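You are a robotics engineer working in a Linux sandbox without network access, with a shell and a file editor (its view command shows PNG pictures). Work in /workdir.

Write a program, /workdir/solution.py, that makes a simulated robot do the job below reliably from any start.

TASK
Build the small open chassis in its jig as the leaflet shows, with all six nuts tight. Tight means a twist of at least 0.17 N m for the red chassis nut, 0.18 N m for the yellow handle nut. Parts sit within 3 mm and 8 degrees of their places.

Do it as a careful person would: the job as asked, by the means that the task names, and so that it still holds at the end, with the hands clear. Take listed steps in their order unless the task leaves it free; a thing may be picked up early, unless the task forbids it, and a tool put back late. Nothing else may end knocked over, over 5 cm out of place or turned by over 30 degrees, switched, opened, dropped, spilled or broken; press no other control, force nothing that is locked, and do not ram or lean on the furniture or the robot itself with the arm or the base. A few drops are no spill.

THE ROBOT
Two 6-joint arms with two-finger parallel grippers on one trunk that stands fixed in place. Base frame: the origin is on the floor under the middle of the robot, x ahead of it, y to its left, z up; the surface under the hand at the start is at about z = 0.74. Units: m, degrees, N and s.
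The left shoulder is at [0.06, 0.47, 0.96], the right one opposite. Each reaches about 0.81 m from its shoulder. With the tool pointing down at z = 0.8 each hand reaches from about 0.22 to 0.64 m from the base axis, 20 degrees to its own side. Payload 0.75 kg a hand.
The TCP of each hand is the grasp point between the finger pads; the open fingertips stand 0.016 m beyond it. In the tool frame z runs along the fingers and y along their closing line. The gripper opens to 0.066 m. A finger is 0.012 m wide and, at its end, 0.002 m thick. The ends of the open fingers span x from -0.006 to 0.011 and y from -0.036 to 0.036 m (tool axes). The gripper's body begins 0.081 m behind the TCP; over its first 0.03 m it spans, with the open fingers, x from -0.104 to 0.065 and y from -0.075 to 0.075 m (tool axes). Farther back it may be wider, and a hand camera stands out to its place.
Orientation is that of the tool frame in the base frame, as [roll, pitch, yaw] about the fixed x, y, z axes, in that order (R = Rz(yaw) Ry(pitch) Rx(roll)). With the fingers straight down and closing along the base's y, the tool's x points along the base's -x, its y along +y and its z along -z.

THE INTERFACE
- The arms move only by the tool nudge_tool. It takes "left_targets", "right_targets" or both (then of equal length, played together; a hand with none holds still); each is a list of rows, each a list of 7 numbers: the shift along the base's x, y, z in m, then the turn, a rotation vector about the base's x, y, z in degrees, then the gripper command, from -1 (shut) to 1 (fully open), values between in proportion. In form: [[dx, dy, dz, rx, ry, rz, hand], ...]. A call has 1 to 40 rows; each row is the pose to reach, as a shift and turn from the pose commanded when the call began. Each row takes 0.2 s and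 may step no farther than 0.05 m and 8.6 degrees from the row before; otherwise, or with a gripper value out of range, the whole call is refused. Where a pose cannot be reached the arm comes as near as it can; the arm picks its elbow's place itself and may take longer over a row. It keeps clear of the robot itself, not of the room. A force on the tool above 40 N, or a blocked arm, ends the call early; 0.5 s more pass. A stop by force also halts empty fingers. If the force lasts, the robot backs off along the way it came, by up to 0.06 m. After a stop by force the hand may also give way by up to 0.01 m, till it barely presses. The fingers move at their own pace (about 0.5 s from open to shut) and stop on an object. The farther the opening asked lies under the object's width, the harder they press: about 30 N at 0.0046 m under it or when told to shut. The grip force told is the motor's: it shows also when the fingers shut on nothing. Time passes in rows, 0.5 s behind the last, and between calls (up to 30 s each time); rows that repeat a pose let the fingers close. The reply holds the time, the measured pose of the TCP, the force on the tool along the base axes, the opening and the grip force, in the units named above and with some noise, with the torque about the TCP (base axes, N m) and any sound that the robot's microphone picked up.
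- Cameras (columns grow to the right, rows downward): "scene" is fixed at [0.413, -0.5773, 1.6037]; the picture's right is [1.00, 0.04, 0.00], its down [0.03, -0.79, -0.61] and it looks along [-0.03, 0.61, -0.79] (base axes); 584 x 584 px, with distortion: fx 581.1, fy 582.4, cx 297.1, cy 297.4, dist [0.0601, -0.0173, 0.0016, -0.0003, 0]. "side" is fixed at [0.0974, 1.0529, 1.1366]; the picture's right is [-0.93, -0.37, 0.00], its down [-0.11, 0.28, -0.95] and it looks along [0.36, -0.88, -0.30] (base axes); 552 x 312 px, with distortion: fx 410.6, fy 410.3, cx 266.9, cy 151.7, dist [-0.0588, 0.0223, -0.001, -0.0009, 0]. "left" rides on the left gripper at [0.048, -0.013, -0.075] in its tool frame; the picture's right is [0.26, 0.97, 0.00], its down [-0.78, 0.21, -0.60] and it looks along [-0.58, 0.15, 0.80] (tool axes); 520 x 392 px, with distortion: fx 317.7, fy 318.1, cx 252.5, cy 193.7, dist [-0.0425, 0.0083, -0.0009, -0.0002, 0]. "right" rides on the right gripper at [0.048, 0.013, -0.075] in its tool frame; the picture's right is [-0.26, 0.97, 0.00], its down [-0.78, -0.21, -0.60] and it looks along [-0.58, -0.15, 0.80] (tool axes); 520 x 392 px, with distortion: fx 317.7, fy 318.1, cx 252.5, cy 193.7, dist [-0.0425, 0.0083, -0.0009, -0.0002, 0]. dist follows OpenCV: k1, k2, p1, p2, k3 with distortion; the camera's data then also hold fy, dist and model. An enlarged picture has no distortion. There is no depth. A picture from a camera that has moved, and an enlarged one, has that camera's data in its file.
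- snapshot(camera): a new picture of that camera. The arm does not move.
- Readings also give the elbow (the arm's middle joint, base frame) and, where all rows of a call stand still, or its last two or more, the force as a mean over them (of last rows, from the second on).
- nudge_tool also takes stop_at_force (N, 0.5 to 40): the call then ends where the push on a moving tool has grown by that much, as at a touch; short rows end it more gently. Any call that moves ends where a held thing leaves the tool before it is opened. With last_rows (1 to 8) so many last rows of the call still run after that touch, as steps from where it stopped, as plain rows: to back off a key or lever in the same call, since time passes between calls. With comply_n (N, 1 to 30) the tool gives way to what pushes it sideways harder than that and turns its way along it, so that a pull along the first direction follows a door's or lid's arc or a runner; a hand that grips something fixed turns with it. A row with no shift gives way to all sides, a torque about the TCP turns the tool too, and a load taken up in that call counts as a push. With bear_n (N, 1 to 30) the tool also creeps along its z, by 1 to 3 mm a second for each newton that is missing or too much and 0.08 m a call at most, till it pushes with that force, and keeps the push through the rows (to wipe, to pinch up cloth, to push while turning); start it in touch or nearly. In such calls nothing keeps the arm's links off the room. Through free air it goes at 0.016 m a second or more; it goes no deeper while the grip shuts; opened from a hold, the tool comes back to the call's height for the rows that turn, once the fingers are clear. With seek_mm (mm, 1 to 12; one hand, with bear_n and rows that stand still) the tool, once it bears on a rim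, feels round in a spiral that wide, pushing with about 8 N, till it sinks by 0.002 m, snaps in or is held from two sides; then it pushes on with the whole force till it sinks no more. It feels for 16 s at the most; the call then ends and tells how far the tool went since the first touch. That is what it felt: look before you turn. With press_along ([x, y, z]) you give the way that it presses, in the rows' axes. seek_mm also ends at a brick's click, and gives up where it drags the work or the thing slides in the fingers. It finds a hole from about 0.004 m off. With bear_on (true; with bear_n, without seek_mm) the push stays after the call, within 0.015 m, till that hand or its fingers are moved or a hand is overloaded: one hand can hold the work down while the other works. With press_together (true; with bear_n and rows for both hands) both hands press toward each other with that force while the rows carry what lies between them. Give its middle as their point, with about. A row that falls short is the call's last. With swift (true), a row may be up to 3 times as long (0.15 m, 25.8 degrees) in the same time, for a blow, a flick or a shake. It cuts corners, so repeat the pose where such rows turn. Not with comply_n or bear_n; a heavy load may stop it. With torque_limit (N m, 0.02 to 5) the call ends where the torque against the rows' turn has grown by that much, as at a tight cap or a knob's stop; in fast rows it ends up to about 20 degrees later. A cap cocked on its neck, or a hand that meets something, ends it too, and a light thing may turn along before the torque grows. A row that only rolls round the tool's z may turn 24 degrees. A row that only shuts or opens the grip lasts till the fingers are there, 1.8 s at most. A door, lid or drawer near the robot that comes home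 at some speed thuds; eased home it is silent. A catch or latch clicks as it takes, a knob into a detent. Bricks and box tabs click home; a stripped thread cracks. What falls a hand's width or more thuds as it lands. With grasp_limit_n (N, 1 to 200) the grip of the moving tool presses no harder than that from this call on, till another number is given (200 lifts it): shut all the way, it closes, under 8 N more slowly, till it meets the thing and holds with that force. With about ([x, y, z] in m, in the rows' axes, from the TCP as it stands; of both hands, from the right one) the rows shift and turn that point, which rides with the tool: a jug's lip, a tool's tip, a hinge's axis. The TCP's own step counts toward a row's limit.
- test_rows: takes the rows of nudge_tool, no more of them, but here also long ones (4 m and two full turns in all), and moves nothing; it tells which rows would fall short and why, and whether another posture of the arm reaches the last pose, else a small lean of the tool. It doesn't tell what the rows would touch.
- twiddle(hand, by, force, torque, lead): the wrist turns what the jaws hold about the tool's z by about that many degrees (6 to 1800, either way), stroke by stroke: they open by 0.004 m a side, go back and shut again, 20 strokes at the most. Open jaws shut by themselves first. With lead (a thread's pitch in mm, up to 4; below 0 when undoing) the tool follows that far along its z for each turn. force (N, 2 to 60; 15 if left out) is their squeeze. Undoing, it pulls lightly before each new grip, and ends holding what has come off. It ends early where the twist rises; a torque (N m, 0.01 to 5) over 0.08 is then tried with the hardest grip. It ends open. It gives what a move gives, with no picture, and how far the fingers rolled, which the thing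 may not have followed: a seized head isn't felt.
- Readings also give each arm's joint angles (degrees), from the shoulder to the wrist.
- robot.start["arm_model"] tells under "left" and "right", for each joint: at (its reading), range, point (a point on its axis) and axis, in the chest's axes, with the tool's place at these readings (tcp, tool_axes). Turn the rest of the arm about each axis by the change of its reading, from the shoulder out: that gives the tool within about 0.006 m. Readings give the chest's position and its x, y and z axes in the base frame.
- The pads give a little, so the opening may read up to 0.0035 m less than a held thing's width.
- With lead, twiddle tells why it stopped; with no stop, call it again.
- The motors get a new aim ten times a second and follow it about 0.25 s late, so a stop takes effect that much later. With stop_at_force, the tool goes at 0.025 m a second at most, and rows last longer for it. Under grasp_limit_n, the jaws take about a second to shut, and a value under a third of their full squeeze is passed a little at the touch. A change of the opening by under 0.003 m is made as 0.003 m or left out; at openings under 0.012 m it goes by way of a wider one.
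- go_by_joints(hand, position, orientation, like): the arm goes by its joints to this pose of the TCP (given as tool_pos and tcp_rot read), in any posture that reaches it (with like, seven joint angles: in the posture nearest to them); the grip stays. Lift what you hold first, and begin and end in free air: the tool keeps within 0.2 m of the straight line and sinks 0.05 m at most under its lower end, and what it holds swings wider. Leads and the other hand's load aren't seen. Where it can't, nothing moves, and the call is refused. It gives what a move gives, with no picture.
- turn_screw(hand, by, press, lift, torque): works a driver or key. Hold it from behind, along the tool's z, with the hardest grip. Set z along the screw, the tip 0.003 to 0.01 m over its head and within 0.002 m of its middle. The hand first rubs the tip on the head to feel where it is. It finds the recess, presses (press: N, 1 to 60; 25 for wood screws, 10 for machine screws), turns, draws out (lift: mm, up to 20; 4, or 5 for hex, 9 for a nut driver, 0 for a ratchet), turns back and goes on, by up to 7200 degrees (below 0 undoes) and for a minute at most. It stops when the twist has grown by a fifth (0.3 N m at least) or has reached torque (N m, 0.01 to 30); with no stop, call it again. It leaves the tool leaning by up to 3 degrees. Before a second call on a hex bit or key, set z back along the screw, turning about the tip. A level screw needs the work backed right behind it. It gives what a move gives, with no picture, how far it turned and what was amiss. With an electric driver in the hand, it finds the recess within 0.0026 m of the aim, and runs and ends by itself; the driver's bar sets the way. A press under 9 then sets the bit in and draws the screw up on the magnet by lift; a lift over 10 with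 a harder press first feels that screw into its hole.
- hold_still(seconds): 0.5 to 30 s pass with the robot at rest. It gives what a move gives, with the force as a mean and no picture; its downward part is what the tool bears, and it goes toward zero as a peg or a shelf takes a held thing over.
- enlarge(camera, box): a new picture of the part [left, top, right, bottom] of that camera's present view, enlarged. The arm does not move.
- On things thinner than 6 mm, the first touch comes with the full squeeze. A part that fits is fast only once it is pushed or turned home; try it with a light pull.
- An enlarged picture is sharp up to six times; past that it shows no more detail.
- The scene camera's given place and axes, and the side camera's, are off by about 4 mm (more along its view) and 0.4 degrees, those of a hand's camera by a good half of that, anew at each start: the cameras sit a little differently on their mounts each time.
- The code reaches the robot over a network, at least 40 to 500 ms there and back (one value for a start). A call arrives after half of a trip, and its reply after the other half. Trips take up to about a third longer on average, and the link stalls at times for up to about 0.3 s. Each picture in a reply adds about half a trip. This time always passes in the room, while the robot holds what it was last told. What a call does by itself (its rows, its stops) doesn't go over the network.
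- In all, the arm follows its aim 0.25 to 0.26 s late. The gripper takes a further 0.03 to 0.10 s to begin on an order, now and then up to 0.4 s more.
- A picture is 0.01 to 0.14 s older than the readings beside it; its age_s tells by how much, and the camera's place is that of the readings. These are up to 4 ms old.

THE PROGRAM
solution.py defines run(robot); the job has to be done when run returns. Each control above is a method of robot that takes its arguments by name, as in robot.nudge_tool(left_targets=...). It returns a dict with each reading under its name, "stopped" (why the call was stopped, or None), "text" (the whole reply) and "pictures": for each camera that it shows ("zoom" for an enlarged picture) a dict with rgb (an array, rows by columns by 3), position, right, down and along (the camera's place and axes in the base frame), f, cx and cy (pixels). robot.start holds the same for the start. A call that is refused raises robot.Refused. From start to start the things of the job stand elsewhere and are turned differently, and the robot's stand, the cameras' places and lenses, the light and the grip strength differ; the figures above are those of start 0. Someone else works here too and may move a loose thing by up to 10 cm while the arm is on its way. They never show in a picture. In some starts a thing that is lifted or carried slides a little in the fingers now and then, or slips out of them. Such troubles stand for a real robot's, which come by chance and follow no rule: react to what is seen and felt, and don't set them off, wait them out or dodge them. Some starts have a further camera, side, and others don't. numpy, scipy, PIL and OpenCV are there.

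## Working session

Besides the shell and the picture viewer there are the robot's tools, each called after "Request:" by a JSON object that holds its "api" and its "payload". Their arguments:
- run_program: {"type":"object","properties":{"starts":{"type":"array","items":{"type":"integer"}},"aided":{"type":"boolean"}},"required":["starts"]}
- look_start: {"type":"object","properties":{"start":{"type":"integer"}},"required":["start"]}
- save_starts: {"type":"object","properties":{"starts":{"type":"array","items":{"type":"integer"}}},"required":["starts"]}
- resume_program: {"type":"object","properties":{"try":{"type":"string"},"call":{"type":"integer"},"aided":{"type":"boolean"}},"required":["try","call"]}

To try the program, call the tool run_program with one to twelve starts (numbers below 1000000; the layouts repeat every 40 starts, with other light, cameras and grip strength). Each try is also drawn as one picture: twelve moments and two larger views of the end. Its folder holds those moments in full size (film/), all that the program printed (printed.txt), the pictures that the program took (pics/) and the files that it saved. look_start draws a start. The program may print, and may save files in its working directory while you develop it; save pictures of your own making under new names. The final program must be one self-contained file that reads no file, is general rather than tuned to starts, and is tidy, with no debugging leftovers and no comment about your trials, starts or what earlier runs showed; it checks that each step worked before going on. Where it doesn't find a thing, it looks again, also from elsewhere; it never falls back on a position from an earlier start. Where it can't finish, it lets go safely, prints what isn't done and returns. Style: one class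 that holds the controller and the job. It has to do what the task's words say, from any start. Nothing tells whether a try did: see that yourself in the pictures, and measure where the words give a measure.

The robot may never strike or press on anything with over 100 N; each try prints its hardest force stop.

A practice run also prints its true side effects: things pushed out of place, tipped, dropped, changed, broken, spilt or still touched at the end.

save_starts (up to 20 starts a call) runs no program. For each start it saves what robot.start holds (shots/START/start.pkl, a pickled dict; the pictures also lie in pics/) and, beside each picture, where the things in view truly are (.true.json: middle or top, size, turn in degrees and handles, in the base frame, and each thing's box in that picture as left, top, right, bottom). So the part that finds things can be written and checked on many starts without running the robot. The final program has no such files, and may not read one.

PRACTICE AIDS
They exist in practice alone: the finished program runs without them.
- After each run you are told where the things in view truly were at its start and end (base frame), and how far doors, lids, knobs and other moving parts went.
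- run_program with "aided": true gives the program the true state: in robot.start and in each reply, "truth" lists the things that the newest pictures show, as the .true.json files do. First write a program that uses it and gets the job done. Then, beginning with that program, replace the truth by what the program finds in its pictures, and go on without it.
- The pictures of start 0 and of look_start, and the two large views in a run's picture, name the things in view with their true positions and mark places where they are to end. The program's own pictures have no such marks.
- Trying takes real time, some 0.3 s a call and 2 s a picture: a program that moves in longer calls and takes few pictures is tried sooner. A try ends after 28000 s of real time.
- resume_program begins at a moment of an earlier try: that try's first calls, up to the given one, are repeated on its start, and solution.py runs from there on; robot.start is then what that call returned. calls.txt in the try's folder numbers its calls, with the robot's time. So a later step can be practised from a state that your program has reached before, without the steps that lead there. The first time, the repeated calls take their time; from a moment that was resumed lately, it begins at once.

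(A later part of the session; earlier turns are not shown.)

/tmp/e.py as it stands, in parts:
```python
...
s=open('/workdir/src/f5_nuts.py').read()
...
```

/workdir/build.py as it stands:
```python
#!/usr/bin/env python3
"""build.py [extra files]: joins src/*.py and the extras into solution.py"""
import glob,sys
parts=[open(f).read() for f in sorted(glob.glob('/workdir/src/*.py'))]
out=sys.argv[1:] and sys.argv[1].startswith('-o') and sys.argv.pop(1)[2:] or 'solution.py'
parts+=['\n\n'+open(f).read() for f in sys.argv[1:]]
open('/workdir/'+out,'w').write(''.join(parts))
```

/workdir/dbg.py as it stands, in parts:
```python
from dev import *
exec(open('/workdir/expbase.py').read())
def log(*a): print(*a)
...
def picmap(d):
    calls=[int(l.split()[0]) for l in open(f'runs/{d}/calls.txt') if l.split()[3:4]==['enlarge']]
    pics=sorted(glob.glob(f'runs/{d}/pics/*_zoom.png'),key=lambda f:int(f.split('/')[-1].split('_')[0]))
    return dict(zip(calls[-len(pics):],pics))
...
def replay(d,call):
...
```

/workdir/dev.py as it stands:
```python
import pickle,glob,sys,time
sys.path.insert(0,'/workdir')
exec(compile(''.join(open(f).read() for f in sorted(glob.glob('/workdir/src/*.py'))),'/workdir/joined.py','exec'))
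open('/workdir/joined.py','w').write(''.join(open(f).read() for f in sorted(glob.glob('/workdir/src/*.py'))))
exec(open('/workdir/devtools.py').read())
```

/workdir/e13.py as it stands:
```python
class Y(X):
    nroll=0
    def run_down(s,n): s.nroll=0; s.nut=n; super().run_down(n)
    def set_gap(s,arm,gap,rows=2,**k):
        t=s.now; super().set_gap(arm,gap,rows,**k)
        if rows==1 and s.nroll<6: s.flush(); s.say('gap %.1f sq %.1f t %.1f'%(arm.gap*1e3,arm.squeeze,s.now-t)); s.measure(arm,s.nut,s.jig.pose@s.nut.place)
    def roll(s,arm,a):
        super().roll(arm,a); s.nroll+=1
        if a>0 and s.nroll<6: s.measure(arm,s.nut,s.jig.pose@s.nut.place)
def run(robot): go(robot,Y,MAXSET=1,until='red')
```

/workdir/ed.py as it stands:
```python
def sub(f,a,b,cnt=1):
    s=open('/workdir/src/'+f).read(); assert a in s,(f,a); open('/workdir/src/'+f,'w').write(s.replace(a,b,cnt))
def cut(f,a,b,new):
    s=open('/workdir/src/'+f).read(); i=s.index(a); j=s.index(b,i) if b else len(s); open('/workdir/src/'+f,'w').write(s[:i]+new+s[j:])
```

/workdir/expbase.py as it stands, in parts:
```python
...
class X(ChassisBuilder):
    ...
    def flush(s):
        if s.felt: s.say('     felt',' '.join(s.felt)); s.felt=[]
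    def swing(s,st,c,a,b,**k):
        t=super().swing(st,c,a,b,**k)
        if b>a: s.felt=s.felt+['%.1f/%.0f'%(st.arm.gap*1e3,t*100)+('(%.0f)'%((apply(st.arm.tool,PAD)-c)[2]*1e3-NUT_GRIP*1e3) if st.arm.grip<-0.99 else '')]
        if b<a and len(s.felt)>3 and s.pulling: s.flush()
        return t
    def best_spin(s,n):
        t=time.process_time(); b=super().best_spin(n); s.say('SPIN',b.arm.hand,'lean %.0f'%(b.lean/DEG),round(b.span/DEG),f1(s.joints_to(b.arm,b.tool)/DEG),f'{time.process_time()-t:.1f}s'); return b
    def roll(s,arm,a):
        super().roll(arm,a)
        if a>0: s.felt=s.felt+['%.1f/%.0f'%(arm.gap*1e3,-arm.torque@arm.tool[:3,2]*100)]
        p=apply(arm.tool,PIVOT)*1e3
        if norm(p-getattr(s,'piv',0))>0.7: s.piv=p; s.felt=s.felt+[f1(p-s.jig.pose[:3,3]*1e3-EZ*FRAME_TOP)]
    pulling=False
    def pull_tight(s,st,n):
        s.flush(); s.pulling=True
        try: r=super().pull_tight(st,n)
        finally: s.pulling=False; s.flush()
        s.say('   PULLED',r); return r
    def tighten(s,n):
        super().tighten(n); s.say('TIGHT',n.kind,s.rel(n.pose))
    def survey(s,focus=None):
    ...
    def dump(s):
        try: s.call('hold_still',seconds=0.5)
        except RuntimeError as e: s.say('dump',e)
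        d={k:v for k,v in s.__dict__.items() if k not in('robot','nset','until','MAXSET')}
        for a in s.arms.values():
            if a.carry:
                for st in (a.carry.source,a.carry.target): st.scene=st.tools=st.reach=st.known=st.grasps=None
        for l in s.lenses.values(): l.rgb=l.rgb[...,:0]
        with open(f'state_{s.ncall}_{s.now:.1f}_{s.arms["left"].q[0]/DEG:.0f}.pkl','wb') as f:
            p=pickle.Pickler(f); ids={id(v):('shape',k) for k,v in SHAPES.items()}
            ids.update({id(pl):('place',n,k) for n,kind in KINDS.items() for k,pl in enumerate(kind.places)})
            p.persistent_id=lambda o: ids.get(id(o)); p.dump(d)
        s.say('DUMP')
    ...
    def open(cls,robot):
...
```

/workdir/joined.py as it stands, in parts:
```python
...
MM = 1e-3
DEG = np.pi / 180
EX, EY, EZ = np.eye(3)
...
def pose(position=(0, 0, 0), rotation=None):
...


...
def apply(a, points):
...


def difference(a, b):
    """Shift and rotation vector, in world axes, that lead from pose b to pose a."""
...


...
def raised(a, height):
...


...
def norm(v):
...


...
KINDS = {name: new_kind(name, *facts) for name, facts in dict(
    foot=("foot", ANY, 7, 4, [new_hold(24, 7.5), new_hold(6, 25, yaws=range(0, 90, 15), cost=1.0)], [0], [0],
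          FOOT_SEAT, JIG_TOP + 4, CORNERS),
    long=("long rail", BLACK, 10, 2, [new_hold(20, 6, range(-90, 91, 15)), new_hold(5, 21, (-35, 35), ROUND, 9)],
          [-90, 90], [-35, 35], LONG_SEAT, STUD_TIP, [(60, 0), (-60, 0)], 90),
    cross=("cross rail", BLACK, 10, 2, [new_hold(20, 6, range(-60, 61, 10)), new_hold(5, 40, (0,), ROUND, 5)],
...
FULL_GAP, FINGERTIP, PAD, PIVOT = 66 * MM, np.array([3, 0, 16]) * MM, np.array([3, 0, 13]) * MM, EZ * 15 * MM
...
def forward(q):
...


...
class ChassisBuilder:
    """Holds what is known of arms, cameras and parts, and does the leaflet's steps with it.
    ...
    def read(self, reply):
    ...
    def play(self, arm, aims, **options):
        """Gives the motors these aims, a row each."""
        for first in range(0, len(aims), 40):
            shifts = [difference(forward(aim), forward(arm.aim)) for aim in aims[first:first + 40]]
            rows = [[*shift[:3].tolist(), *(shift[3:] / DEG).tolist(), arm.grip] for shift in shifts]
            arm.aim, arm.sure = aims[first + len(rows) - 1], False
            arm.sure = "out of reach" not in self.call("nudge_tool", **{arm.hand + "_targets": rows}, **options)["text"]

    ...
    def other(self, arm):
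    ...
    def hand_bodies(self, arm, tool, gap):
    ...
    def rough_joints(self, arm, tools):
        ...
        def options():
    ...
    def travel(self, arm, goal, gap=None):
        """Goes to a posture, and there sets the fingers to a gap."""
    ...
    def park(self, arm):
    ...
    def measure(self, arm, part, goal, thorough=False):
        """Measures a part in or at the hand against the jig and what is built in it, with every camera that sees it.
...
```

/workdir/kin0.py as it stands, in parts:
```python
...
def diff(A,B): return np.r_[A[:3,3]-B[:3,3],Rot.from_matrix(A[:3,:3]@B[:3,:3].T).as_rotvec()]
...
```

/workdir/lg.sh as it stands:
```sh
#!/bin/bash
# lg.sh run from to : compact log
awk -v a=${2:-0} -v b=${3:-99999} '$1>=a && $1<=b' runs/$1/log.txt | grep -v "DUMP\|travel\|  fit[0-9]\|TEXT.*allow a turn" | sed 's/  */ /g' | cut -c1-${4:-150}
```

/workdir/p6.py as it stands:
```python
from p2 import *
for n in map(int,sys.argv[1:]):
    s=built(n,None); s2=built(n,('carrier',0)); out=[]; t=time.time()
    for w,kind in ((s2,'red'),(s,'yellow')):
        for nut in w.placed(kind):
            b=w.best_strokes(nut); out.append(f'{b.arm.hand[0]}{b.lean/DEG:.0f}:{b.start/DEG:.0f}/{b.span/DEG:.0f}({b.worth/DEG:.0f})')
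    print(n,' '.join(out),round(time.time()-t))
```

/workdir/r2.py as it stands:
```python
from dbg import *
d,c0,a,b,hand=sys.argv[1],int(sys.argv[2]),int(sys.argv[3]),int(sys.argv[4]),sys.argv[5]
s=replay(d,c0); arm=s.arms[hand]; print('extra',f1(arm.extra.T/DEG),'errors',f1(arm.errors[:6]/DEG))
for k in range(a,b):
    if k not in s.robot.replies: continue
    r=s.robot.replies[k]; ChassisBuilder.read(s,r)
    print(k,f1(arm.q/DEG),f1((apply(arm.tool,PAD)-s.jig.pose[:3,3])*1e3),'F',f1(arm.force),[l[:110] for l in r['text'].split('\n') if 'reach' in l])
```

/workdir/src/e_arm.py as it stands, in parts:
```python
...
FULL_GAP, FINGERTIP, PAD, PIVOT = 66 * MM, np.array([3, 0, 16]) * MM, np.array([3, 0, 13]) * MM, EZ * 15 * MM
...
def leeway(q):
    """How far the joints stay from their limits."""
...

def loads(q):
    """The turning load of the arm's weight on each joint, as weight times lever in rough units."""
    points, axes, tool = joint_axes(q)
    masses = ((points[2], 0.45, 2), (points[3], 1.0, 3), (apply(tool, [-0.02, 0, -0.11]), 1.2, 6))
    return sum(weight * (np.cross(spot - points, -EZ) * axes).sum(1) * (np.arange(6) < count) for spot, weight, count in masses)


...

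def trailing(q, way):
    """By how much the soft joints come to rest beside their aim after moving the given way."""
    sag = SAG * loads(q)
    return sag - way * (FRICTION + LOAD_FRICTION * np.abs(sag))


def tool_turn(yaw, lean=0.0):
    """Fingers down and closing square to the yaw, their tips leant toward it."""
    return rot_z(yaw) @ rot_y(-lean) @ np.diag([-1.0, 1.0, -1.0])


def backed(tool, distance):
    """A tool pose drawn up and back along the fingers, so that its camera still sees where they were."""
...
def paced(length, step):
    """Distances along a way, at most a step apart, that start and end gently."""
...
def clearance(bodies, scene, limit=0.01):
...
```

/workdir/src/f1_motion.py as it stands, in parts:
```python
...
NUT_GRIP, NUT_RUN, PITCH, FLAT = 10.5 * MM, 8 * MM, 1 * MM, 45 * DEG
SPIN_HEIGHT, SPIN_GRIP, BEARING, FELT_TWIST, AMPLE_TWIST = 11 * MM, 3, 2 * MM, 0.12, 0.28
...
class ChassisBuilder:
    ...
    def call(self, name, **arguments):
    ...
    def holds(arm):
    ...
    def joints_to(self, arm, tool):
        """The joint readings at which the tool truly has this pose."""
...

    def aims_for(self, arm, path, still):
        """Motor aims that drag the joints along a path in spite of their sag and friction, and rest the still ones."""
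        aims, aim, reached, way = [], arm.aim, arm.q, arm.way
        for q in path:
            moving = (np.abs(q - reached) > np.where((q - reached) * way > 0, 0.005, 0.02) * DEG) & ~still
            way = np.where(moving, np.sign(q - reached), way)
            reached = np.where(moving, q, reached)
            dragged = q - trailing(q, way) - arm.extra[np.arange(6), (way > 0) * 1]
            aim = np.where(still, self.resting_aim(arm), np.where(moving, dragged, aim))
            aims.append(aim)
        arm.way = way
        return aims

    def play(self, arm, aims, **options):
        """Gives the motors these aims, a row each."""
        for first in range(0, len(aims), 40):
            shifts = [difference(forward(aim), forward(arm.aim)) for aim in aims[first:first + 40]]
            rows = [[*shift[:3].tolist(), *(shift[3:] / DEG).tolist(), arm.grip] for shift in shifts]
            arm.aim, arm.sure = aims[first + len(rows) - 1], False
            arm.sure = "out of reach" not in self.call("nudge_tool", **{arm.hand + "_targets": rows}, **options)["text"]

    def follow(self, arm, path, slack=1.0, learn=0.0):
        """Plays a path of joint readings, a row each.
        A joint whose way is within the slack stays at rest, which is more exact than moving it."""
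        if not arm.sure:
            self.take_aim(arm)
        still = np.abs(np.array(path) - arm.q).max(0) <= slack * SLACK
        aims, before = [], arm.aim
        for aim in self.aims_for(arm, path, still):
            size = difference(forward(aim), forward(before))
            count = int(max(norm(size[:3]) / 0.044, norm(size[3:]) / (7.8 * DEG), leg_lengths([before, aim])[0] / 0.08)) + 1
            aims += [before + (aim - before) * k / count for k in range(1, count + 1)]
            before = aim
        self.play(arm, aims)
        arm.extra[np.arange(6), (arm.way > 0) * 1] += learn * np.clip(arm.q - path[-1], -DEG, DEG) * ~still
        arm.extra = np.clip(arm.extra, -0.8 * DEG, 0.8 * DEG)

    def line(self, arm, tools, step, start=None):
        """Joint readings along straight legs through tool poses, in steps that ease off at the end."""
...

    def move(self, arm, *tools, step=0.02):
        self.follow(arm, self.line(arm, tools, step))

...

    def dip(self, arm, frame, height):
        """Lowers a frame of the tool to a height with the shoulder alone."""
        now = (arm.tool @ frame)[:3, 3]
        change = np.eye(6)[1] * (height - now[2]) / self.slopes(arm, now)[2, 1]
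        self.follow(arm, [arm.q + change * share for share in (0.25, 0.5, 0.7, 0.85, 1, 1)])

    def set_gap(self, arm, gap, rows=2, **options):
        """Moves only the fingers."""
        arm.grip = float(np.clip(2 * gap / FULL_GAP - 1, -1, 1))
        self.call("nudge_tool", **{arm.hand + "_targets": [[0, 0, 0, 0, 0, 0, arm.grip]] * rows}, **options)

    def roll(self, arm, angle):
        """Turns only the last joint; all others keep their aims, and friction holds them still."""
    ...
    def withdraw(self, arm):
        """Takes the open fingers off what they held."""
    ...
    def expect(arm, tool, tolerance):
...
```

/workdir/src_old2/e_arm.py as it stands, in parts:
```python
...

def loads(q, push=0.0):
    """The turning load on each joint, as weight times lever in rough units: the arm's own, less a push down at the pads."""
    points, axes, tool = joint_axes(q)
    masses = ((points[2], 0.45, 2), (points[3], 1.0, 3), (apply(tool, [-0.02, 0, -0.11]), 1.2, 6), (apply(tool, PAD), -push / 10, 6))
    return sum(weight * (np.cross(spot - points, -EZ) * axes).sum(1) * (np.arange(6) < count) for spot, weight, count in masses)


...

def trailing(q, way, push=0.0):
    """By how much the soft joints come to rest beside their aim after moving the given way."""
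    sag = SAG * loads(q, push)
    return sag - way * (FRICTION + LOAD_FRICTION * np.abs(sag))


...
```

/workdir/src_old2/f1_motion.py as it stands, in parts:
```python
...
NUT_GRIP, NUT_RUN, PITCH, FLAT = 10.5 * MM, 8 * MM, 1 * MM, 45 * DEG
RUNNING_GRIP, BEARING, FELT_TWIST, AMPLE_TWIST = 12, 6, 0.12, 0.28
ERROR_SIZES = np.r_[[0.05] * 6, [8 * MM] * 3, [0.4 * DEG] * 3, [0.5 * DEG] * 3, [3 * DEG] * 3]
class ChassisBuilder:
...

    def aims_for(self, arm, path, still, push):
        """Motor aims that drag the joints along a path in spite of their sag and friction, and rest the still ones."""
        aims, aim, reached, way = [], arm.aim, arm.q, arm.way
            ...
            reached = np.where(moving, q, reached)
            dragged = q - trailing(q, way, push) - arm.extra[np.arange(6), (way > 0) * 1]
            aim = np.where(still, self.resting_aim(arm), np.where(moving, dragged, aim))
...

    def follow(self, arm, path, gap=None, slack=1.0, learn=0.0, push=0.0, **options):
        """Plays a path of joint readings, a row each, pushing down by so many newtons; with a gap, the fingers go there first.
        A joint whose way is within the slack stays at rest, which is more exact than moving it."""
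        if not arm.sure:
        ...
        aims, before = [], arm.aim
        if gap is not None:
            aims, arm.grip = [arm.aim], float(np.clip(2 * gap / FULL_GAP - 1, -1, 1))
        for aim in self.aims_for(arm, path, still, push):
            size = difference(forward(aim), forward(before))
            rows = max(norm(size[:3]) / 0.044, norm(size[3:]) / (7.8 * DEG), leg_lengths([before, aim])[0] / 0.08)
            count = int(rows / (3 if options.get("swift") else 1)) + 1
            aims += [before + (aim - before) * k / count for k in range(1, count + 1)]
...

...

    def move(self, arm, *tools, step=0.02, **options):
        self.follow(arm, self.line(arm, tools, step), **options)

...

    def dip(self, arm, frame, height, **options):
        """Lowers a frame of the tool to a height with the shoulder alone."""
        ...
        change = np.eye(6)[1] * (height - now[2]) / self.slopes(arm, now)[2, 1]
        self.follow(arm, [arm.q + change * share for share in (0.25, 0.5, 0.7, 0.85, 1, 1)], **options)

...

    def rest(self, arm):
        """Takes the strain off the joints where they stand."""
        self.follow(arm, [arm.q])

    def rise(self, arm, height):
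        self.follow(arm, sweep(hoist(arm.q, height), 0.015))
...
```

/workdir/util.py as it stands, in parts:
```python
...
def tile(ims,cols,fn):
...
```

Request:
{"api": "resume_program", "payload": {"try": "027_start46", "call": 766}}

```text
start 46: the program ran to its end; ended at 1167 s after 150 calls; force stops 0; side effects: fr nut3 is still touched; picture: runs/028_start46/film.png
truly, at the start (base frame, m): chassis foot middle [0.295, 0.07, 0.773], turned -55.0 degrees; chassis foot middle [0.34, 0.143, 0.773], turned -160.0 degrees; chassis foot middle [0.49, -0.149, 0.773], turned -115.0 degrees; chassis foot middle [0.539, -0.144, 0.773], turned -165.0 degrees; long black rail middle [0.462, 0.287, 0.755], turned -1.0 degrees; black cross rail middle [0.438, 0.398, 0.791], turned -2.0 degrees; silver upright middle [0.286, 0.211, 0.77], turned -16.0 degrees; blue board carrier middle [0.462, -0.072, 0.748], turned -8.0 degrees; long black rail middle [0.402, 0.332, 0.755], turned 5.0 degrees; black cross rail middle [0.393, 0.49, 0.791], turned -13.0 degrees; silver upright middle [0.308, 0.39, 0.77], turned -177.0 degrees; blue board carrier middle [0.445, -0.256, 0.748], turned -178.0 degrees; orange carrying handle middle [0.34, 0.003, 0.758], turned 89.0 degrees; red chassis nut middle [0.438, -0.156, 0.747], turned -124.0 degrees; red chassis nut middle [0.33, -0.207, 0.747], turned 163.0 degrees; red chassis nut middle [0.642, -0.228, 0.747], turned 95.0 degrees
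truly, at the end (base frame, m): chassis foot middle [0.54, 0.01, 0.782], turned -2.0 degrees; chassis foot middle [0.42, 0.01, 0.781], turned 180.0 degrees; chassis foot middle [0.42, 0.19, 0.781], turned -1.0 degrees; chassis foot middle [0.54, 0.19, 0.781], turned -91.0 degrees; long black rail middle [0.54, 0.099, 0.778], turned -90.0 degrees; black cross rail middle [0.48, 0.01, 0.835], turned -1.0 degrees; silver upright middle [0.286, 0.211, 0.77], turned -16.0 degrees; blue board carrier middle [0.462, -0.072, 0.748], turned -8.0 degrees; long black rail middle [0.419, 0.101, 0.778], turned -90.0 degrees; black cross rail middle [0.481, 0.189, 0.835], turned 0.0 degrees; silver upright middle [0.308, 0.39, 0.77], turned -177.0 degrees; blue board carrier middle [0.445, -0.256, 0.748], turned -178.0 degrees; orange carrying handle middle [0.34, 0.003, 0.758], turned 89.0 degrees; red chassis nut middle [0.438, -0.156, 0.747], turned -124.0 degrees; red chassis nut middle [0.33, -0.207, 0.747], turned 163.0 degrees; red chassis nut middle [0.642, -0.228, 0.747], turned 95.0 degrees
848 1101s stopped in row 2 (left hand): the held thing left the tool; the commanded pose is now the measured one
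916 1167s stopped in row 2 (left hand): the held thing left the tool; the commanded pose is now the measured one
stopped early
end 916 1167.0 9 0
```

```bash
cd /workdir; ./lg.sh 028_start46 0 2000 620 | grep -v "^[ 0-9]*s [a-z]*\[" | head -70
```

```text
 767 1005s SPIN left lean 25 30 [-41.8 54.5 50.4 -9.5 47.7 23.0] 0.1s
 775 1029s measured red [-0.3 0.2 6.2 0.3 -0.2 0.4] F [4.3 -3.8 3.3] gap 31.0
 780 1035s settle 4 q3 49 [1.3 -0.9 5.3 0.1 0.3 -0.2]
 783 1035s measured red [-0.2 0.1 6.3 0.3 -0.3 0.8] F [-12.7 10.4 1.9] gap 31.0
 783 1035s settle 0 q3 49 [1.3 -0.9 5.9 0.1 0.0 0.1]
 786 1041s felt [62.0 -91.1 10.6]
 786 1041s gap 24.2 sq 4.2 t 1.7
 789 1041s measured red [1.1 0.1 6.4 0.2 0.5 0.7] F [1.2 -0.9 1.3] gap 24.2
 790 1043s felt 24.2/-3 [58.9 -92.5 10.4]
 793 1043s measured red [-0.7 -0.2 6.3 0.6 -1.0 0.6] F [1.4 -2.2 1.3] gap 24.2
 794 1046s gap 31.2 sq 0.0 t 2.6
 797 1046s measured red [0.1 -0.1 6.2 0.4 -0.1 1.1] F [-14.8 13.1 1.4] gap 31.2
 799 1050s felt [61.4 -92.4 9.2]
 799 1050s gap 22.9 sq 5.2 t 1.4
 802 1050s measured red [0.4 -0.3 6.5 0.2 -0.1 1.2] F [6.1 -4.5 1.4] gap 22.9
 803 1052s felt 22.4/2 [60.1 -92.4 9.5]
 806 1052s measured red [0.1 -0.4 6.2 0.3 -0.2 1.2] F [1.2 -3.2 1.7] gap 22.4
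 807 1054s gap 31.5 sq 0.0 t 1.8
 810 1054s measured red [0.1 -0.1 6.1 0.3 -0.2 1.8] F [-3.0 4.5 0.3] gap 31.5
 812 1058s felt [60.8 -91.4 8.5]
 812 1058s gap 24.2 sq 3.5 t 1.9
 815 1058s measured red [-0.1 0.6 6.4 -0.6 -0.9 1.7] F [-2.9 2.6 1.4] gap 24.2
 848 1101s STOPPED stopped in row 2 (left hand): the held thing left the tool; the commanded pose is now the measured one
 848 1101s TEXT ['stopped in row 2 (left hand): the held thing left the tool; the commanded pose is now the measured one']
 848 1101s SETBACK RuntimeError('stopped in row 2 (left hand): the held thing left the tool; the commanded pose is now the measured one') < next_step:2219 next_step:2055 tighten:2202 tighten:1989 run_down:2263 run_down:1904 roll:2268 roll:2191 roll:1158 play:1086
 857 1111s SURVEY [539.4 20.0 808.8] missing {} 2s
 858 1114s SPIN left lean 25 30 [-41.8 54.5 50.4 -9.5 47.7 23.0] 0.1s
 860 1121s felt 24.4/-2 [60.1 -92.4 9.1] [59.5 -91.9 8.3] 22.4/-1 [60.6 -92.3 10.5] 24.0/7 [59.3 -91.9 10.4] [59.8 -91.4 9.4] 22.9/12 [60.0 -91.6 7.7] [58.4 -90.6 6.5] 22.4/1 [59.2 -90.6 8.1] [59.6 -91.1 8.4] 22.7/11 [59.6 -90.6 7.4] 22.7/-3 [59.4 -90.1 8.1] 23.1/4 [59.7 -90.7 8.6]
 863 1121s measured red [0.1 -0.1 5.8 0.4 -0.3 1.8] F [0.9 -2.1 0.5] gap 30.4
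 869 1129s settle 5 q3 51 [0.1 -0.6 4.0 -0.3 0.1 -0.4]
 872 1129s measured red [0.2 -0.5 6.0 0.4 -0.3 2.1] F [4.7 -5.0 -3.2] gap 30.4
 875 1133s settle 3 q3 51 [0.6 -0.3 4.1 -0.3 -0.7 -0.9]
 878 1137s felt [59.7 -90.0 12.7]
 878 1137s gap 24.4 sq 4.0 t 1.2
 881 1137s measured red [1.0 0.2 6.0 -0.2 0.2 2.2] F [-13.1 11.1 1.4] gap 24.4
 882 1139s felt 23.5/-3
 885 1139s measured red [0.0 -0.7 5.9 0.5 -0.1 2.1] F [-15.4 12.8 2.1] gap 23.5
 886 1141s gap 31.5 sq 0.1 t 2.0
 889 1141s measured red [0.1 -0.2 5.8 0.3 -0.2 2.6] F [0.3 -1.0 3.5] gap 31.5
 891 1145s felt [60.6 -91.6 12.8]
 891 1145s gap 24.0 sq 4.2 t 2.0
 894 1145s measured red [0.3 -0.5 6.0 0.2 -0.4 2.7] F [-1.6 1.6 2.6] gap 24.0
 895 1147s felt 24.2/5 [59.6 -91.8 12.9]
 898 1147s measured red [-0.1 -0.6 5.9 0.5 -0.3 2.7] F [2.5 -3.1 2.6] gap 24.2
 899 1149s gap 31.0 sq 0.1 t 2.0
 902 1149s measured red [0.1 -0.1 5.7 0.3 -0.1 3.2] F [-2.7 2.5 3.2] gap 31.0
 904 1153s felt [59.6 -91.7 10.0]
 904 1153s gap 23.3 sq 3.4 t 1.9
 907 1153s measured red [0.1 -0.4 6.0 -0.1 -0.4 3.2] F [-5.6 5.4 1.4] gap 23.3
 916 1167s STOPPED stopped in row 2 (left hand): the held thing left the tool; the commanded pose is now the measured one
 916 1167s SETBACK RuntimeError('stopped in row 2 (left hand): the held thing left the tool; the commanded pose is now the measured one') < next_step:2219 next_step:2055 tighten:2202 tighten:1989 run_down:2263 run_down:1904 roll:2268 roll:2191 roll:1158 play:1086
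 916 1167s END cpu 15
```

```bash
cd /workdir; export OMP_NUM_THREADS=1; ls runs/028_start46/state*; sed -i 's/print(k,f1(arm.q\/DEG)/print(k,"%.1f"%r["time_s"],"%.1f"%(arm.gap*1e3),np.round(arm.q\/DEG,2)/' r2.py; python3 r2.py 028_start46 849 783 849 left | sed 's/\[\]$//'
```

```text
runs/028_start46/state_767_1004.6_60.pkl
runs/028_start46/state_849_1102.0_-42.pkl
runs/028_start46/state_858_1114.1_-47.pkl
extra [-0.0 0.1 -0.2 -0.1 0.4 -0.1 -0.1 0.3 -0.4 0.1 0.4 0.0] errors [-0.7 -0.4 -0.6 0.8 4.3 -1.5]
784 1038.3 31.0 [-41.82  55.18  49.01  -9.74  48.68  23.27] [58.6 -87.6 74.2] F [-11.4 9.8 2.6] 
785 1039.1 31.0 [-41.84  55.47  48.44  -9.45  48.97   8.28] [58.9 -88.4 74.2] F [-4.8 4.1 2.3] 
786 1040.8 24.2 [-41.94  55.52  48.49  -9.38  48.66   7.9 ] [58.8 -89.4 73.7] F [1.2 -0.9 1.3] 
790 1043.2 24.2 [-42.02  55.48  48.45  -9.74  49.13  37.94] [57.7 -89.3 73.8] F [1.4 -2.2 1.3] 
794 1045.8 31.2 [-41.88  55.41  48.47  -9.89  49.23  38.19] [58.4 -88.3 74.4] F [-14.8 13.1 1.4] 
798 1048.1 31.2 [-41.87  55.55  48.45  -9.71  48.93   8.59] [58.1 -89.1 73.4] F [6.5 -5.6 1.0] 
799 1049.5 22.9 [-41.91  55.53  48.53  -9.59  48.72   8.17] [58.4 -89.4 73.4] F [6.1 -4.5 1.4] 
803 1051.7 22.4 [-41.89  55.5   48.67  -9.96  48.67  37.74] [58.9 -89.0 73.0] F [1.2 -3.2 1.7] 
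807 1053.5 31.5 [-41.88  55.49  48.68  -9.75  48.68  38.15] [59.3 -88.4 72.9] F [-3.0 4.5 0.3] 
811 1055.6 31.5 [-41.87  55.53  48.67  -9.71  48.85   8.6 ] [57.6 -88.6 72.2] F [0.8 -0.7 1.9] 
812 1057.5 24.2 [-41.92  55.51  48.57  -9.56  49.16   7.75] [57.0 -88.4 72.6] F [-2.9 2.6 1.4] 
816 1059.6 24.4 [-41.97  55.56  48.68  -9.62  48.55  37.6 ] [59.1 -89.0 72.3] F [9.5 -8.1 2.5] 
817 1060.6 31.2 [-41.97  55.48  48.86  -9.61  48.94  38.16] [57.5 -87.7 71.4] F [-11.3 10.2 0.4] 
818 1061.6 31.2 [-41.96  55.51  48.88  -9.68  48.55   8.57] [57.1 -89.2 71.5] F [7.4 -5.7 0.8] 
819 1063.2 22.4 [-41.97  55.51  48.94  -9.49  48.52   7.98] [57.2 -88.8 71.1] F [2.0 -2.0 1.5] 
820 1064.2 22.4 [-41.98  55.54  48.84  -9.48  48.52  37.38] [58.8 -88.4 71.5] F [6.3 -5.7 2.8] 
821 1065.3 31.5 [-41.98  55.46  48.58  -9.54  49.09  37.96] [58.2 -88.2 73.2] F [-13.8 12.3 1.6] 
822 1066.3 31.5 [-41.96  55.51  48.51  -9.5   48.73   8.3 ] [58.2 -89.7 73.6] F [1.0 -0.8 2.4] 
823 1068.2 24.2 [-41.99  55.5   48.52  -9.27  48.75   7.68] [58.3 -89.4 73.5] F [-4.3 3.8 0.1] 
824 1069.2 24.0 [-41.99  55.49  48.46  -9.54  49.15  37.08] [58.2 -88.6 73.6] F [-15.6 13.3 0.9] 
825 1070.2 30.8 [-41.91  55.56  48.35  -9.54  48.75  38.09] [60.3 -89.0 74.1] F [1.8 -1.8 3.4] 
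826 1071.3 30.8 [-41.94  55.53  48.57  -9.51  48.97   8.49] [57.5 -88.7 72.6] F [-4.1 2.6 0.4] 
827 1073.2 23.1 [-41.93  55.55  48.85  -9.61  48.64   8.27] [57.2 -88.7 71.1] F [-3.1 1.3 -0.9] 
828 1074.4 22.9 [-41.91  55.59  48.86  -9.7   48.48  37.53] [58.9 -88.2 70.9] F [6.4 -5.8 1.1] 
829 1075.5 30.8 [-41.91  55.6   48.87 -10.03  48.55  38.36] [58.1 -88.7 70.7] F [-0.1 -0.7 0.5] 
830 1076.5 30.8 [-41.92  55.54  49.07  -9.74  48.76   8.65] [56.0 -87.9 69.6] F [-12.0 9.3 0.6] 
831 1078.4 23.8 [-41.9   55.6   48.82  -9.61  49.03   8.17] [56.4 -87.7 70.2] F [-6.7 5.6 -0.9] 
832 1080.2 22.4 [-41.9   55.6   48.62  -9.59  49.14  37.9 ] [58.2 -87.2 71.2] F [-6.2 5.7 2.1] 
833 1081.2 30.6 [-41.9   55.6   48.63  -9.41  49.05  37.89] [58.7 -87.0 71.3] F [-9.3 7.0 0.8] 
834 1082.2 30.6 [-41.89  55.59  48.63  -9.65  48.96   8.38] [57.3 -88.4 71.6] F [-10.6 8.8 1.0] 
835 1083.9 24.4 [-41.89  55.62  48.56  -9.73  49.04   8.26] [57.1 -88.6 71.7] F [1.3 -1.6 1.8] 
836 1085.4 22.7 [-41.91  55.58  48.65  -9.62  48.97  37.56] [58.4 -87.7 71.5] F [-5.2 3.5 -0.3] 
837 1086.7 30.6 [-41.91  55.59  48.82  -9.62  48.73  38.09] [58.5 -87.6 70.7] F [4.6 -3.1 0.7] 
838 1087.8 30.6 [-41.91  55.56  48.87  -9.51  48.76   8.05] [57.2 -87.9 70.6] F [-1.6 1.9 0.0] 
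839 1089.0 24.2 [-41.91  55.59  48.81  -9.54  48.8    8.06] [57.1 -88.1 70.6] F [3.8 -3.1 -0.5] 
840 1090.6 22.7 [-41.85  55.58  48.66  -9.6   49.16  38.12] [58.4 -86.7 71.3] F [2.7 -2.0 0.4] 
841 1091.9 30.8 [-41.85  55.56  48.76  -9.65  48.87  38.17] [58.8 -87.2 71.3] F [-5.3 3.6 0.0] 
842 1092.9 30.8 [-41.85  55.61  48.66  -9.7   48.97   8.27] [57.3 -88.0 71.2] F [7.4 -6.5 -0.2] 
843 1094.9 23.1 [-41.85  55.59  48.73  -9.94  48.92   8.45] [56.8 -88.5 71.1] F [-3.2 1.9 -0.1] 
844 1095.9 23.1 [-41.92  55.55  48.75  -9.54  49.03  37.55] [58.1 -87.2 71.2] F [-15.6 13.5 1.0] 
845 1096.9 30.8 [-41.9   55.62  48.56  -9.31  49.14  37.71] [58.9 -86.8 71.3] F [-0.8 1.4 1.0] 
846 1097.9 30.8 [-41.9   55.58  48.59  -9.54  49.08   8.47] [57.3 -88.1 71.8] F [-8.5 7.0 1.3] 
847 1099.2 24.4 [-41.92  55.61  48.49  -9.62  48.98   8.16] [57.5 -89.0 72.3] F [5.3 -5.0 1.5] 
848 1100.9 22.4 [-41.88  55.51  48.81  -9.85  48.89  37.79] [58.1 -87.7 71.6] F [-12.9 11.1 -2.7] 
```

```bash
cd /workdir; export OMP_NUM_THREADS=1; cat > n1.py <<'EOF'
from dbg import *
rec={'hold':[],'fing':[],'other':[]}
for d in sorted(glob.glob('runs/027_start*')):
    d=d[5:]; f=sorted(glob.glob(f'runs/{d}/state_*'))[0]; s=replay(d,int(f.split('_')[-3])); R=s.robot.replies
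    names={int(l.split()[0]):l.split()[3] for l in open(f'runs/{d}/calls.txt') if len(l.split())>3 and l[0].isdigit()}
    prev=None
    for k in sorted(R):
        r=R[k]; ChassisBuilder.read(s,r); now={h:(a.q.copy(),a.force.copy(),a.gap,apply(forward(a.q),PAD)) for h,a in s.arms.items()}
        if prev:
            for h in now:
                dq=(now[h][0]-prev[h][0])/DEG; row=np.r_[now[h][0][2]/DEG,dq,(now[h][3]-prev[h][3])*1e3,norm(now[h][1]-prev[h][1])]
                if names.get(k)=='hold_still': rec['hold'].append(row)
                elif np.abs(dq).max()<2.5 and now[h][2]-prev[h][2]<-3*MM and names.get(k)=='nudge_tool': rec['fing'].append(row)
        prev=now
for n in ('hold','fing'):
    A=np.array(rec[n]); print(n)
    for lo,hi in ((20,40),(40,50),(50,60),(60,70),(70,85),(85,100),(100,120)):
        B=A[(A[:,0]>lo)&(A[:,0]<=hi)]
        if len(B): print(lo,hi,len(B),np.sqrt((B[:,1:]**2).mean(0)),'max dz %.1f'%B[:,9].max())
EOF
python3 n1.py
```

```text
hold
20 40 14 [0.01 0.02 0.11 0.02 0.09 0.04 0.17 0.17 0.55 6.38] max dz 2.0
40 50 54 [0.01 0.04 0.05 0.02 0.05 0.06 0.11 0.19 0.46 2.06] max dz 2.6
50 60 153 [0.01 0.03 0.04 0.01 0.04 0.02 0.14 0.16 0.35 1.99] max dz 2.1
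60 70 106 [0.04 0.02 0.02 0.02 0.03 0.01 0.29 0.33 0.21 1.65] max dz 1.1
70 85 100 [0.01 0.03 0.03 0.03 0.03 0.03 0.07 0.14 0.23 1.51] max dz 1.2
85 100 60 [0.01 0.04 0.03 0.03 0.03 0.03 0.14 0.09 0.31 1.37] max dz 1.3
100 120 91 [0.01 0.02 0.03 0.03 0.04 0.03 0.11 0.12 0.19 1.38] max dz 1.0
fing
20 40 21 [ 0.04  0.24  0.49  0.11  0.39  0.2   0.35  0.27  0.25 18.64] max dz 0.4
40 50 65 [ 0.04  0.15  0.31  0.14  0.24  0.21  0.41  0.45  0.28 13.88] max dz 0.3
50 60 71 [ 0.19  0.12  0.39  0.13  0.31  0.19  0.6   1.78  1.25 15.61] max dz 1.8
60 70 83 [0.05 0.11 0.16 0.3  0.18 0.36 0.6  0.49 1.19 9.14] max dz 0.3
70 85 122 [0.06 0.1  0.15 0.28 0.2  0.34 0.42 0.38 0.65 6.88] max dz 0.8
85 100 91 [0.04 0.05 0.05 0.18 0.12 0.22 0.36 0.34 0.45 4.65] max dz 0.6
100 120 138 [0.06 0.06 0.07 0.2  0.11 0.28 0.35 0.41 0.24 3.76] max dz 0.7
```

```bash
cd /workdir; mv src src_spin; cp -r src_old2 src; cat > /tmp/e.py <<'EOF'
from ed import *
sub('f1_motion.py','''    def follow(self, arm, path, gap=None, slack=1.0, learn=0.0, push=0.0, **options):
        """Plays a path of joint readings, a row each, pushing down by so many newtons; with a gap, the fingers go there first.
''','''    def follow(self, arm, path, slack=1.0, learn=0.0, swift=False):
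        """Plays a path of joint readings, a row each.
''')
sub('f1_motion.py','''        if gap is not None:
            aims, arm.grip = [arm.aim], float(np.clip(2 * gap / FULL_GAP - 1, -1, 1))
        for aim in self.aims_for(arm, path, still, push):''','''        for aim in self.aims_for(arm, path, still):''')
sub('f1_motion.py','(3 if options.get("swift") else 1)','(3 if swift else 1)')
sub('f1_motion.py','''        for first in range(0, len(aims), 40):
            shifts = [difference(forward(aim), forward(arm.aim)) for aim in aims[first:first + 40]]
            rows = [[*shift[:3].tolist(), *(shift[3:] / DEG).tolist(), arm.grip] for shift in shifts]
            arm.aim, arm.sure = aims[first + len(rows) - 1], False
            arm.sure = "out of reach" not in self.call("nudge_tool", **{arm.hand + "_targets": rows}, **options)["text"]
        arm.extra[np''','''        self.play(arm, aims, swift=swift)
        arm.extra[np''')
sub('f1_motion.py','''    def follow(self''','''    def play(self, arm, aims, **options):
        """Gives the motors these aims, a row each."""
        for first in range(0, len(aims), 40):
            shifts = [difference(forward(aim), forward(arm.aim)) for aim in aims[first:first + 40]]
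            rows = [[*shift[:3].tolist(), *(shift[3:] / DEG).tolist(), arm.grip] for shift in shifts]
            arm.aim, arm.sure = aims[first + len(rows) - 1], False
            arm.sure = "out of reach" not in self.call("nudge_tool", **{arm.hand + "_targets": rows}, **options)["text"]

    def follow(self''')
sub('f1_motion.py','def aims_for(self, arm, path, still, push)','def aims_for(self, arm, path, still)')
sub('f1_motion.py','trailing(q, way, push)','trailing(q, way)')
sub('f1_motion.py','''    def move(self, arm, *tools, step=0.02, **options):
        self.follow(arm, self.line(arm, tools, step), **options)''','''    def move(self, arm, *tools, step=0.02):
        self.follow(arm, self.line(arm, tools, step))''')
sub('f1_motion.py','def dip(self, arm, frame, height, **options)','def dip(self, arm, frame, height)')
sub('f1_motion.py','0.85, 1, 1)], **options)','0.85, 1, 1)])')
sub('f1_motion.py','''    def rest(self, arm):
        """Takes the strain off the joints where they stand."""
        self.follow(arm, [arm.q])

''','')
sub('f1_motion.py','RUNNING_GRIP, BEARING, FELT_TWIST, AMPLE_TWIST = 12, 6, 0.12, 0.28','''RUNNING_GRIP, BEARING, FELT_TWIST, AMPLE_TWIST = 12, np.eye(6)[1] * 0.55 * DEG, 0.12, 0.28''')
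sub('e_arm.py','''def loads(q, push=0.0):
    """The turning load on each joint, as weight times lever in rough units: the arm's own, less a push down at the pads."""''','''def loads(q):
    """The turning load of the arm's weight on each joint, as weight times lever in rough units."""''')
sub('e_arm.py',', (apply(tool, PAD), -push / 10, 6))',')')
sub('e_arm.py','def trailing(q, way, push=0.0)','def trailing(q, way)')
sub('e_arm.py','loads(q, push)','loads(q)')
EOF
PYTHONPATH=. python3 /tmp/e.py; cat > src/f5_nuts.py <<'EOF'

    # ------------------------------------------------------------ turning nuts

    @staticmethod
    def nut_tools(centre, lean, yaws):
        """Tool poses round a nut whose underside is at the centre; an upright tool only rolls from one to the next."""
        pad = np.array([3.5 * np.sin(lean), 0, 13]) * MM
        return [pose(centre + EZ * NUT_GRIP - turn @ pad, turn) for turn in (tool_turn(yaw, lean) for yaw in yaws)]

    def best_strokes(self, nut):
        """The hand, the lean and the clockwise run of yaws for turning a nut: from one of its flats to the next if that
        can be, then with room to spare, without raising the shoulder, and as long as can be. What has failed counts for less."""
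        seat, scene, step = (self.jig.pose @ nut.place)[:3, 3], self.scene(nut), 2 * DEG
        gap, yaws, best = KINDS[nut.kind].holds[0].width + 7 * MM, -step * np.arange(180), Record(worth=10 * DEG, arm=None)
        for arm, lean in itertools.product(self.arms.values(), np.array([0, *range(10, 61, 5)]) * DEG):
            tools = self.nut_tools(seat + EZ * 3 * MM, lean, yaws)
            q = np.array([self.joints_to(arm, tool) for tool in tools])
            elbow = np.minimum(q[:, 2] - 33 * DEG, self.rough_joints(arm, np.array([backed(t, 0.035) for t in tools]))[:, 2] - 26 * DEG)
            room, change = np.minimum(leeway(q) - 2 * DEG, elbow / 3) / DEG * MM, q - np.roll(q, 1, 0)
            room[np.abs(change).max(1) > 3 * step] = 0
            for k in np.nonzero(room > 0)[0]:
                room[k] = min(room[k], clearance(self.hand_bodies(arm, tools[k], gap), scene) - 2 * MM)
            for margin, sinking in itertools.product(np.array([0, 1, 2, 3]) * MM, (True, False)):
                tight = np.nonzero(np.tile((room <= margin) | sinking & (change[:, 1] < -0.01 * DEG), 2))[0]
                k = np.diff(tight).argmax()
                span = (tight[k + 1] - tight[k] - 2) * step
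                worth = min(span, FLAT) + margin / MM * 0.8 * DEG + 0.02 * span - 0.05 * lean + 3 * DEG * sinking
                worth -= 8 * DEG * nut.tries.count((arm.hand, lean))
                if worth > best.worth:
                    best = Record(worth=worth, arm=arm, lean=lean, gap=gap, start=-step * (tight[k] + 1), span=span, sinking=sinking)
        if best.arm is None:
            raise RuntimeError(f"no hand can turn the {KINDS[nut.kind].title}")
        spare = best.span % FLAT if best.span > FLAT else 0
        best.start, best.span = best.start - spare / 2, best.span - spare
        return best

    def swing(self, strokes, centre, first, last, learn=0.0):
        """Turns the hand about a nut from one angle of the stroke to another; tells the twist felt against it.
        While the fingers grip, the shoulder bears down on the nut, lest the hand's jitter lift a foot out of its pocket."""
        arm, swift = strokes.arm, bool(strokes.lean == 0 and abs(last - first) > 2 * FLAT)
        angles = first + np.sign(last - first) * paced(abs(last - first), (21 if swift else 7.6) * DEG)
        path = [self.joints_to(arm, tool) + BEARING * (arm.grip == -1)
                for tool in self.nut_tools(centre, strokes.lean, strokes.start - angles)]
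        self.follow(arm, path + path[-1:], learn=learn, swift=swift)
        return arm.torque[2]

    def let_go(self, strokes):
        """Opens the fingers from a nut, still half bearing on it."""
        strokes.arm.grip = grip_for(strokes.gap)
        self.play(strokes.arm, [strokes.arm.aim - BEARING / 2] * 2)

    def swing_back(self, strokes, centre):
        self.let_go(strokes)
        self.swing(strokes, centre, strokes.span, 0, learn=0.3)

    def line_up(self, strokes, nut, angle):
        """Measures the nut and brings the open fingers round it, at an angle of the stroke."""
        self.measure(strokes.arm, nut, self.jig.pose @ nut.place)
        tool = self.nut_tools(nut.pose[:3, 3], strokes.lean, [strokes.start - angle])[0]
        for _ in range(4):
            if norm((strokes.arm.tool - tool)[:3, 3]) > 2.2 * MM:
                self.move(strokes.arm, tool, step=8 * MM)
        self.expect(strokes.arm, tool, 5 * MM)

    def nut_height(self, nut):
        return nut.pose[2, 3] - (self.jig.pose @ nut.place)[2, 3]

    def run_down(self, strokes, nut):
        """Spins a nut down its thread with a light grip till it is nearly seated or sinks no more."""
        lead = PITCH * max(strokes.span, FLAT) / (2 * np.pi)
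        for _ in range(12):
            height = self.nut_height(nut)
            count = int(min(height - 0.6 * len(nut.tries) * MM, 2 * MM) / lead)
            if count < 1:
                return
            for _ in range(count):
                self.set_gap(strokes.arm, 0, rows=1, grasp_limit_n=RUNNING_GRIP)
                self.swing(strokes, nut.pose[:3, 3], 0, strokes.span)
                if strokes.arm.gap < 0.75 * KINDS[nut.kind].holds[0].width:
                    raise RuntimeError(f"the fingers have slipped off the {KINDS[nut.kind].title}")
                nut.pose = raised(nut.pose, -0.8 * lead)
                self.swing_back(strokes, nut.pose[:3, 3])
            self.line_up(strokes, nut, 0)
            if height - self.nut_height(nut) < 0.3 * count * lead:
                return

    def pull_tight(self, strokes, nut):
        """Turns a nut on in small steps with the hardest grip, till the twist beyond the joints' friction is ample,
        or the nut forces the fingers apart, or it has held against several strokes. Tells whether it came to that."""
        arm, centre, held = strokes.arm, nut.pose[:3, 3], 0
        steps = list(itertools.pairwise(np.linspace(0, strokes.span, int(strokes.span / (7.6 * DEG)) + 2)))
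        friction = max(self.swing(strokes, centre, first, last) for first, last in steps[:6])
        self.swing(strokes, centre, steps[:6][-1][1], 0)
        for _ in range(int((self.nut_height(nut) + 0.8 * MM) / PITCH * 2 * np.pi / strokes.span) + 1):
            self.set_gap(arm, 0, rows=3, grasp_limit_n=200)
            least, most = arm.gap, 0
            for first, last in steps:
                twist = self.swing(strokes, centre, first, last) - friction
                least, most = min(least, arm.gap), max(most, twist)
                if twist > AMPLE_TWIST or (twist > FELT_TWIST and arm.gap > least + 0.6 * MM):
                    return True
                if arm.gap < 0.8 * KINDS[nut.kind].holds[0].width:
                    return False
            held += most > FELT_TWIST
            if held == 4:
                return True
            self.swing_back(strokes, centre)
        return False

    def tighten(self, nut):
        """Comes down on the nut in mid stroke, where there is most room, rehearses the stroke, and turns the nut tight."""
        strokes, seat = self.best_strokes(nut), self.jig.pose @ nut.place
        arm, self.focus, middle = strokes.arm, seat[:3, 3], strokes.span / 2
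        nut.tries = nut.tries + [(arm.hand, strokes.lean)]
        self.park(self.other(arm))
        tool = self.nut_tools(nut.pose[:3, 3], strokes.lean, [strokes.start - middle])[0]
        self.travel(arm, self.joints_to(arm, backed(tool, 0.035)), strokes.gap)
        self.line_up(strokes, nut, middle)
        for first, last in itertools.pairwise((middle, 0, strokes.span, 0)):
            self.swing(strokes, nut.pose[:3, 3], first, last, learn=0.5)
        self.line_up(strokes, nut, 0)
        self.run_down(strokes, nut)
        resisted = self.pull_tight(strokes, nut)
        self.let_go(strokes)
        self.withdraw(arm)
        self.measure(arm, nut, seat)
        nut.tight = resisted and self.nut_height(nut) < min(0.7 + 0.5 * len(nut.tries), 2.5) * MM
        if not nut.tight:
            raise RuntimeError(f"the {KINDS[nut.kind].title} has not come tight")
EOF
cat > /tmp/e.py <<'EOF'
from ed import *
sub('e_arm.py','''def tool_turn(''','''def grip_for(gap):
    return float(np.clip(2 * gap / FULL_GAP - 1, -1, 1))


def tool_turn(''')
sub('f1_motion.py','arm.grip = float(np.clip(2 * gap / FULL_GAP - 1, -1, 1))','arm.grip = grip_for(gap)')
EOF
PYTHONPATH=. python3 /tmp/e.py; sed -i 's/({b.worth\/DEG:.0f})/{"" if b.sinking else "UP"}/' p6.py; export OMP_NUM_THREADS=1; (python3 p6.py 0 1 2 3 4 5 6 7 8 9 > /tmp/a &  python3 p6.py 10 11 12 13 14 15 16 17 18 19 > /tmp/b; wait); cat /tmp/a /tmp/b
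```

```text
0 l0:-228/315 l35:-56/45 l0:-236/315 l0:-253/315 l0:-232/315 l10:-52/45 18
1 l0:-228/315 l40:-58/45 l0:-235/315 l0:-250/315 l0:-230/315 l10:-50/45 19
2 l20:-56/45 r10:-330/45 l0:-250/315 r0:-156/315 l0:-244/315 r0:-160/315 14
3 l0:-236/315 r45:-258/45UP l0:-244/315 r0:-152/315 l0:-240/315 r15:-319/45 14
4 l0:-243/315 r10:-336/45 l0:-250/315 r0:-148/315 l0:-247/315 r0:-154/315 15
5 l0:-228/315 l30:-56/45 l0:-235/315 l0:-250/315 l0:-230/315 l10:-56/45 14
6 l0:-232/315 l40:-52/45 l0:-239/315 l0:-254/315 l0:-234/315 l25:-52/45 15
7 l45:-56/45 r0:-168/315 l0:-253/315 r0:-160/315 l15:-50/45 r0:-164/315 13
8 l0:-243/315 r0:-160/315 l0:-253/315 r0:-150/315 l0:-248/315 r0:-156/315 16
9 l0:-237/315 r45:-260/45UP l0:-244/315 r0:-152/315 l0:-240/315 r15:-316/45 13
10 l0:-235/315 l30:-58/45 l0:-244/315 l0:-258/315 l0:-239/315 l15:-60/45 19
11 l0:-236/315 r45:-258/45UP l0:-244/315 r0:-152/315 l0:-240/315 r15:-318/45 14
12 l25:-58/45 l50:-52/32 l0:-236/315 l15:-54/45 l0:-232/315 l40:-48/45 10
13 l45:-52/42 r45:-266/44UP l0:-244/315 r0:-160/315 l20:-44/45 r20:-327/45 11
14 l0:-239/315 l40:-56/45 l0:-248/315 l0:-260/315 l0:-242/315 r10:-326/45 14
15 l50:-50/45 r45:-264/44UP l0:-246/315 r0:-160/315 l20:-44/45 r15:-324/45 10
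16 l0:-236/315 l25:-60/45 l0:-244/315 l0:-258/315 l0:-240/315 l10:-60/45 14
17 l0:-226/315 l40:-50/45 l0:-232/315 l0:-248/315 l0:-228/315 l20:-47/45 15
18 l0:-239/315 l40:-54/45 l0:-248/315 r0:-148/315 l0:-244/315 r0:-152/315 15
19 l40:-56/45 r50:-272/38UP l0:-240/315 r10:-316/45 l0:-237/315 r35:-320/45 11
```

```bash
cd /workdir; python3 - <<'EOF'
s=open('expbase.py').read()
i=s.index('    def best_spin(s,n)'); j=s.index('    pulling=False')
s=s[:i]+'''    def let_go(s,st):
        z=apply(st.arm.tool,PAD)[2]; super().let_go(st); s.felt=s.felt+['o%.0f'%((apply(st.arm.tool,PAD)[2]-z)*1e3)]
'''+s[j:]
i=s.index('    def swing(s,st'); j=s.index('    def let_go')
s=s[:i]+'''    def swing(s,st,c,a,b,**k):
        z=apply(st.arm.tool,EZ*13*MM)[2]; t=super().swing(st,c,a,b,**k); z1=apply(st.arm.tool,EZ*13*MM)[2]
        if b>a: s.felt=s.felt+['%.1f/%.0f'%(st.arm.gap*1e3,t*100)+('(%.0f%+.1f)'%((z-c[2]-NUT_GRIP)*1e3,(z1-z)*1e3) if st.arm.grip<-0.99 else '')]
        if b<a and len(s.felt)>3 and s.pulling: s.flush()
        return t
'''+s[j:]
open('expbase.py','w').write(s)
EOF
echo "def run(robot): go(robot,MAXSET=1,until='red')" > e13.py; python3 build.py devtools.py expbase.py e13.py
```

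```text
(no output)
```

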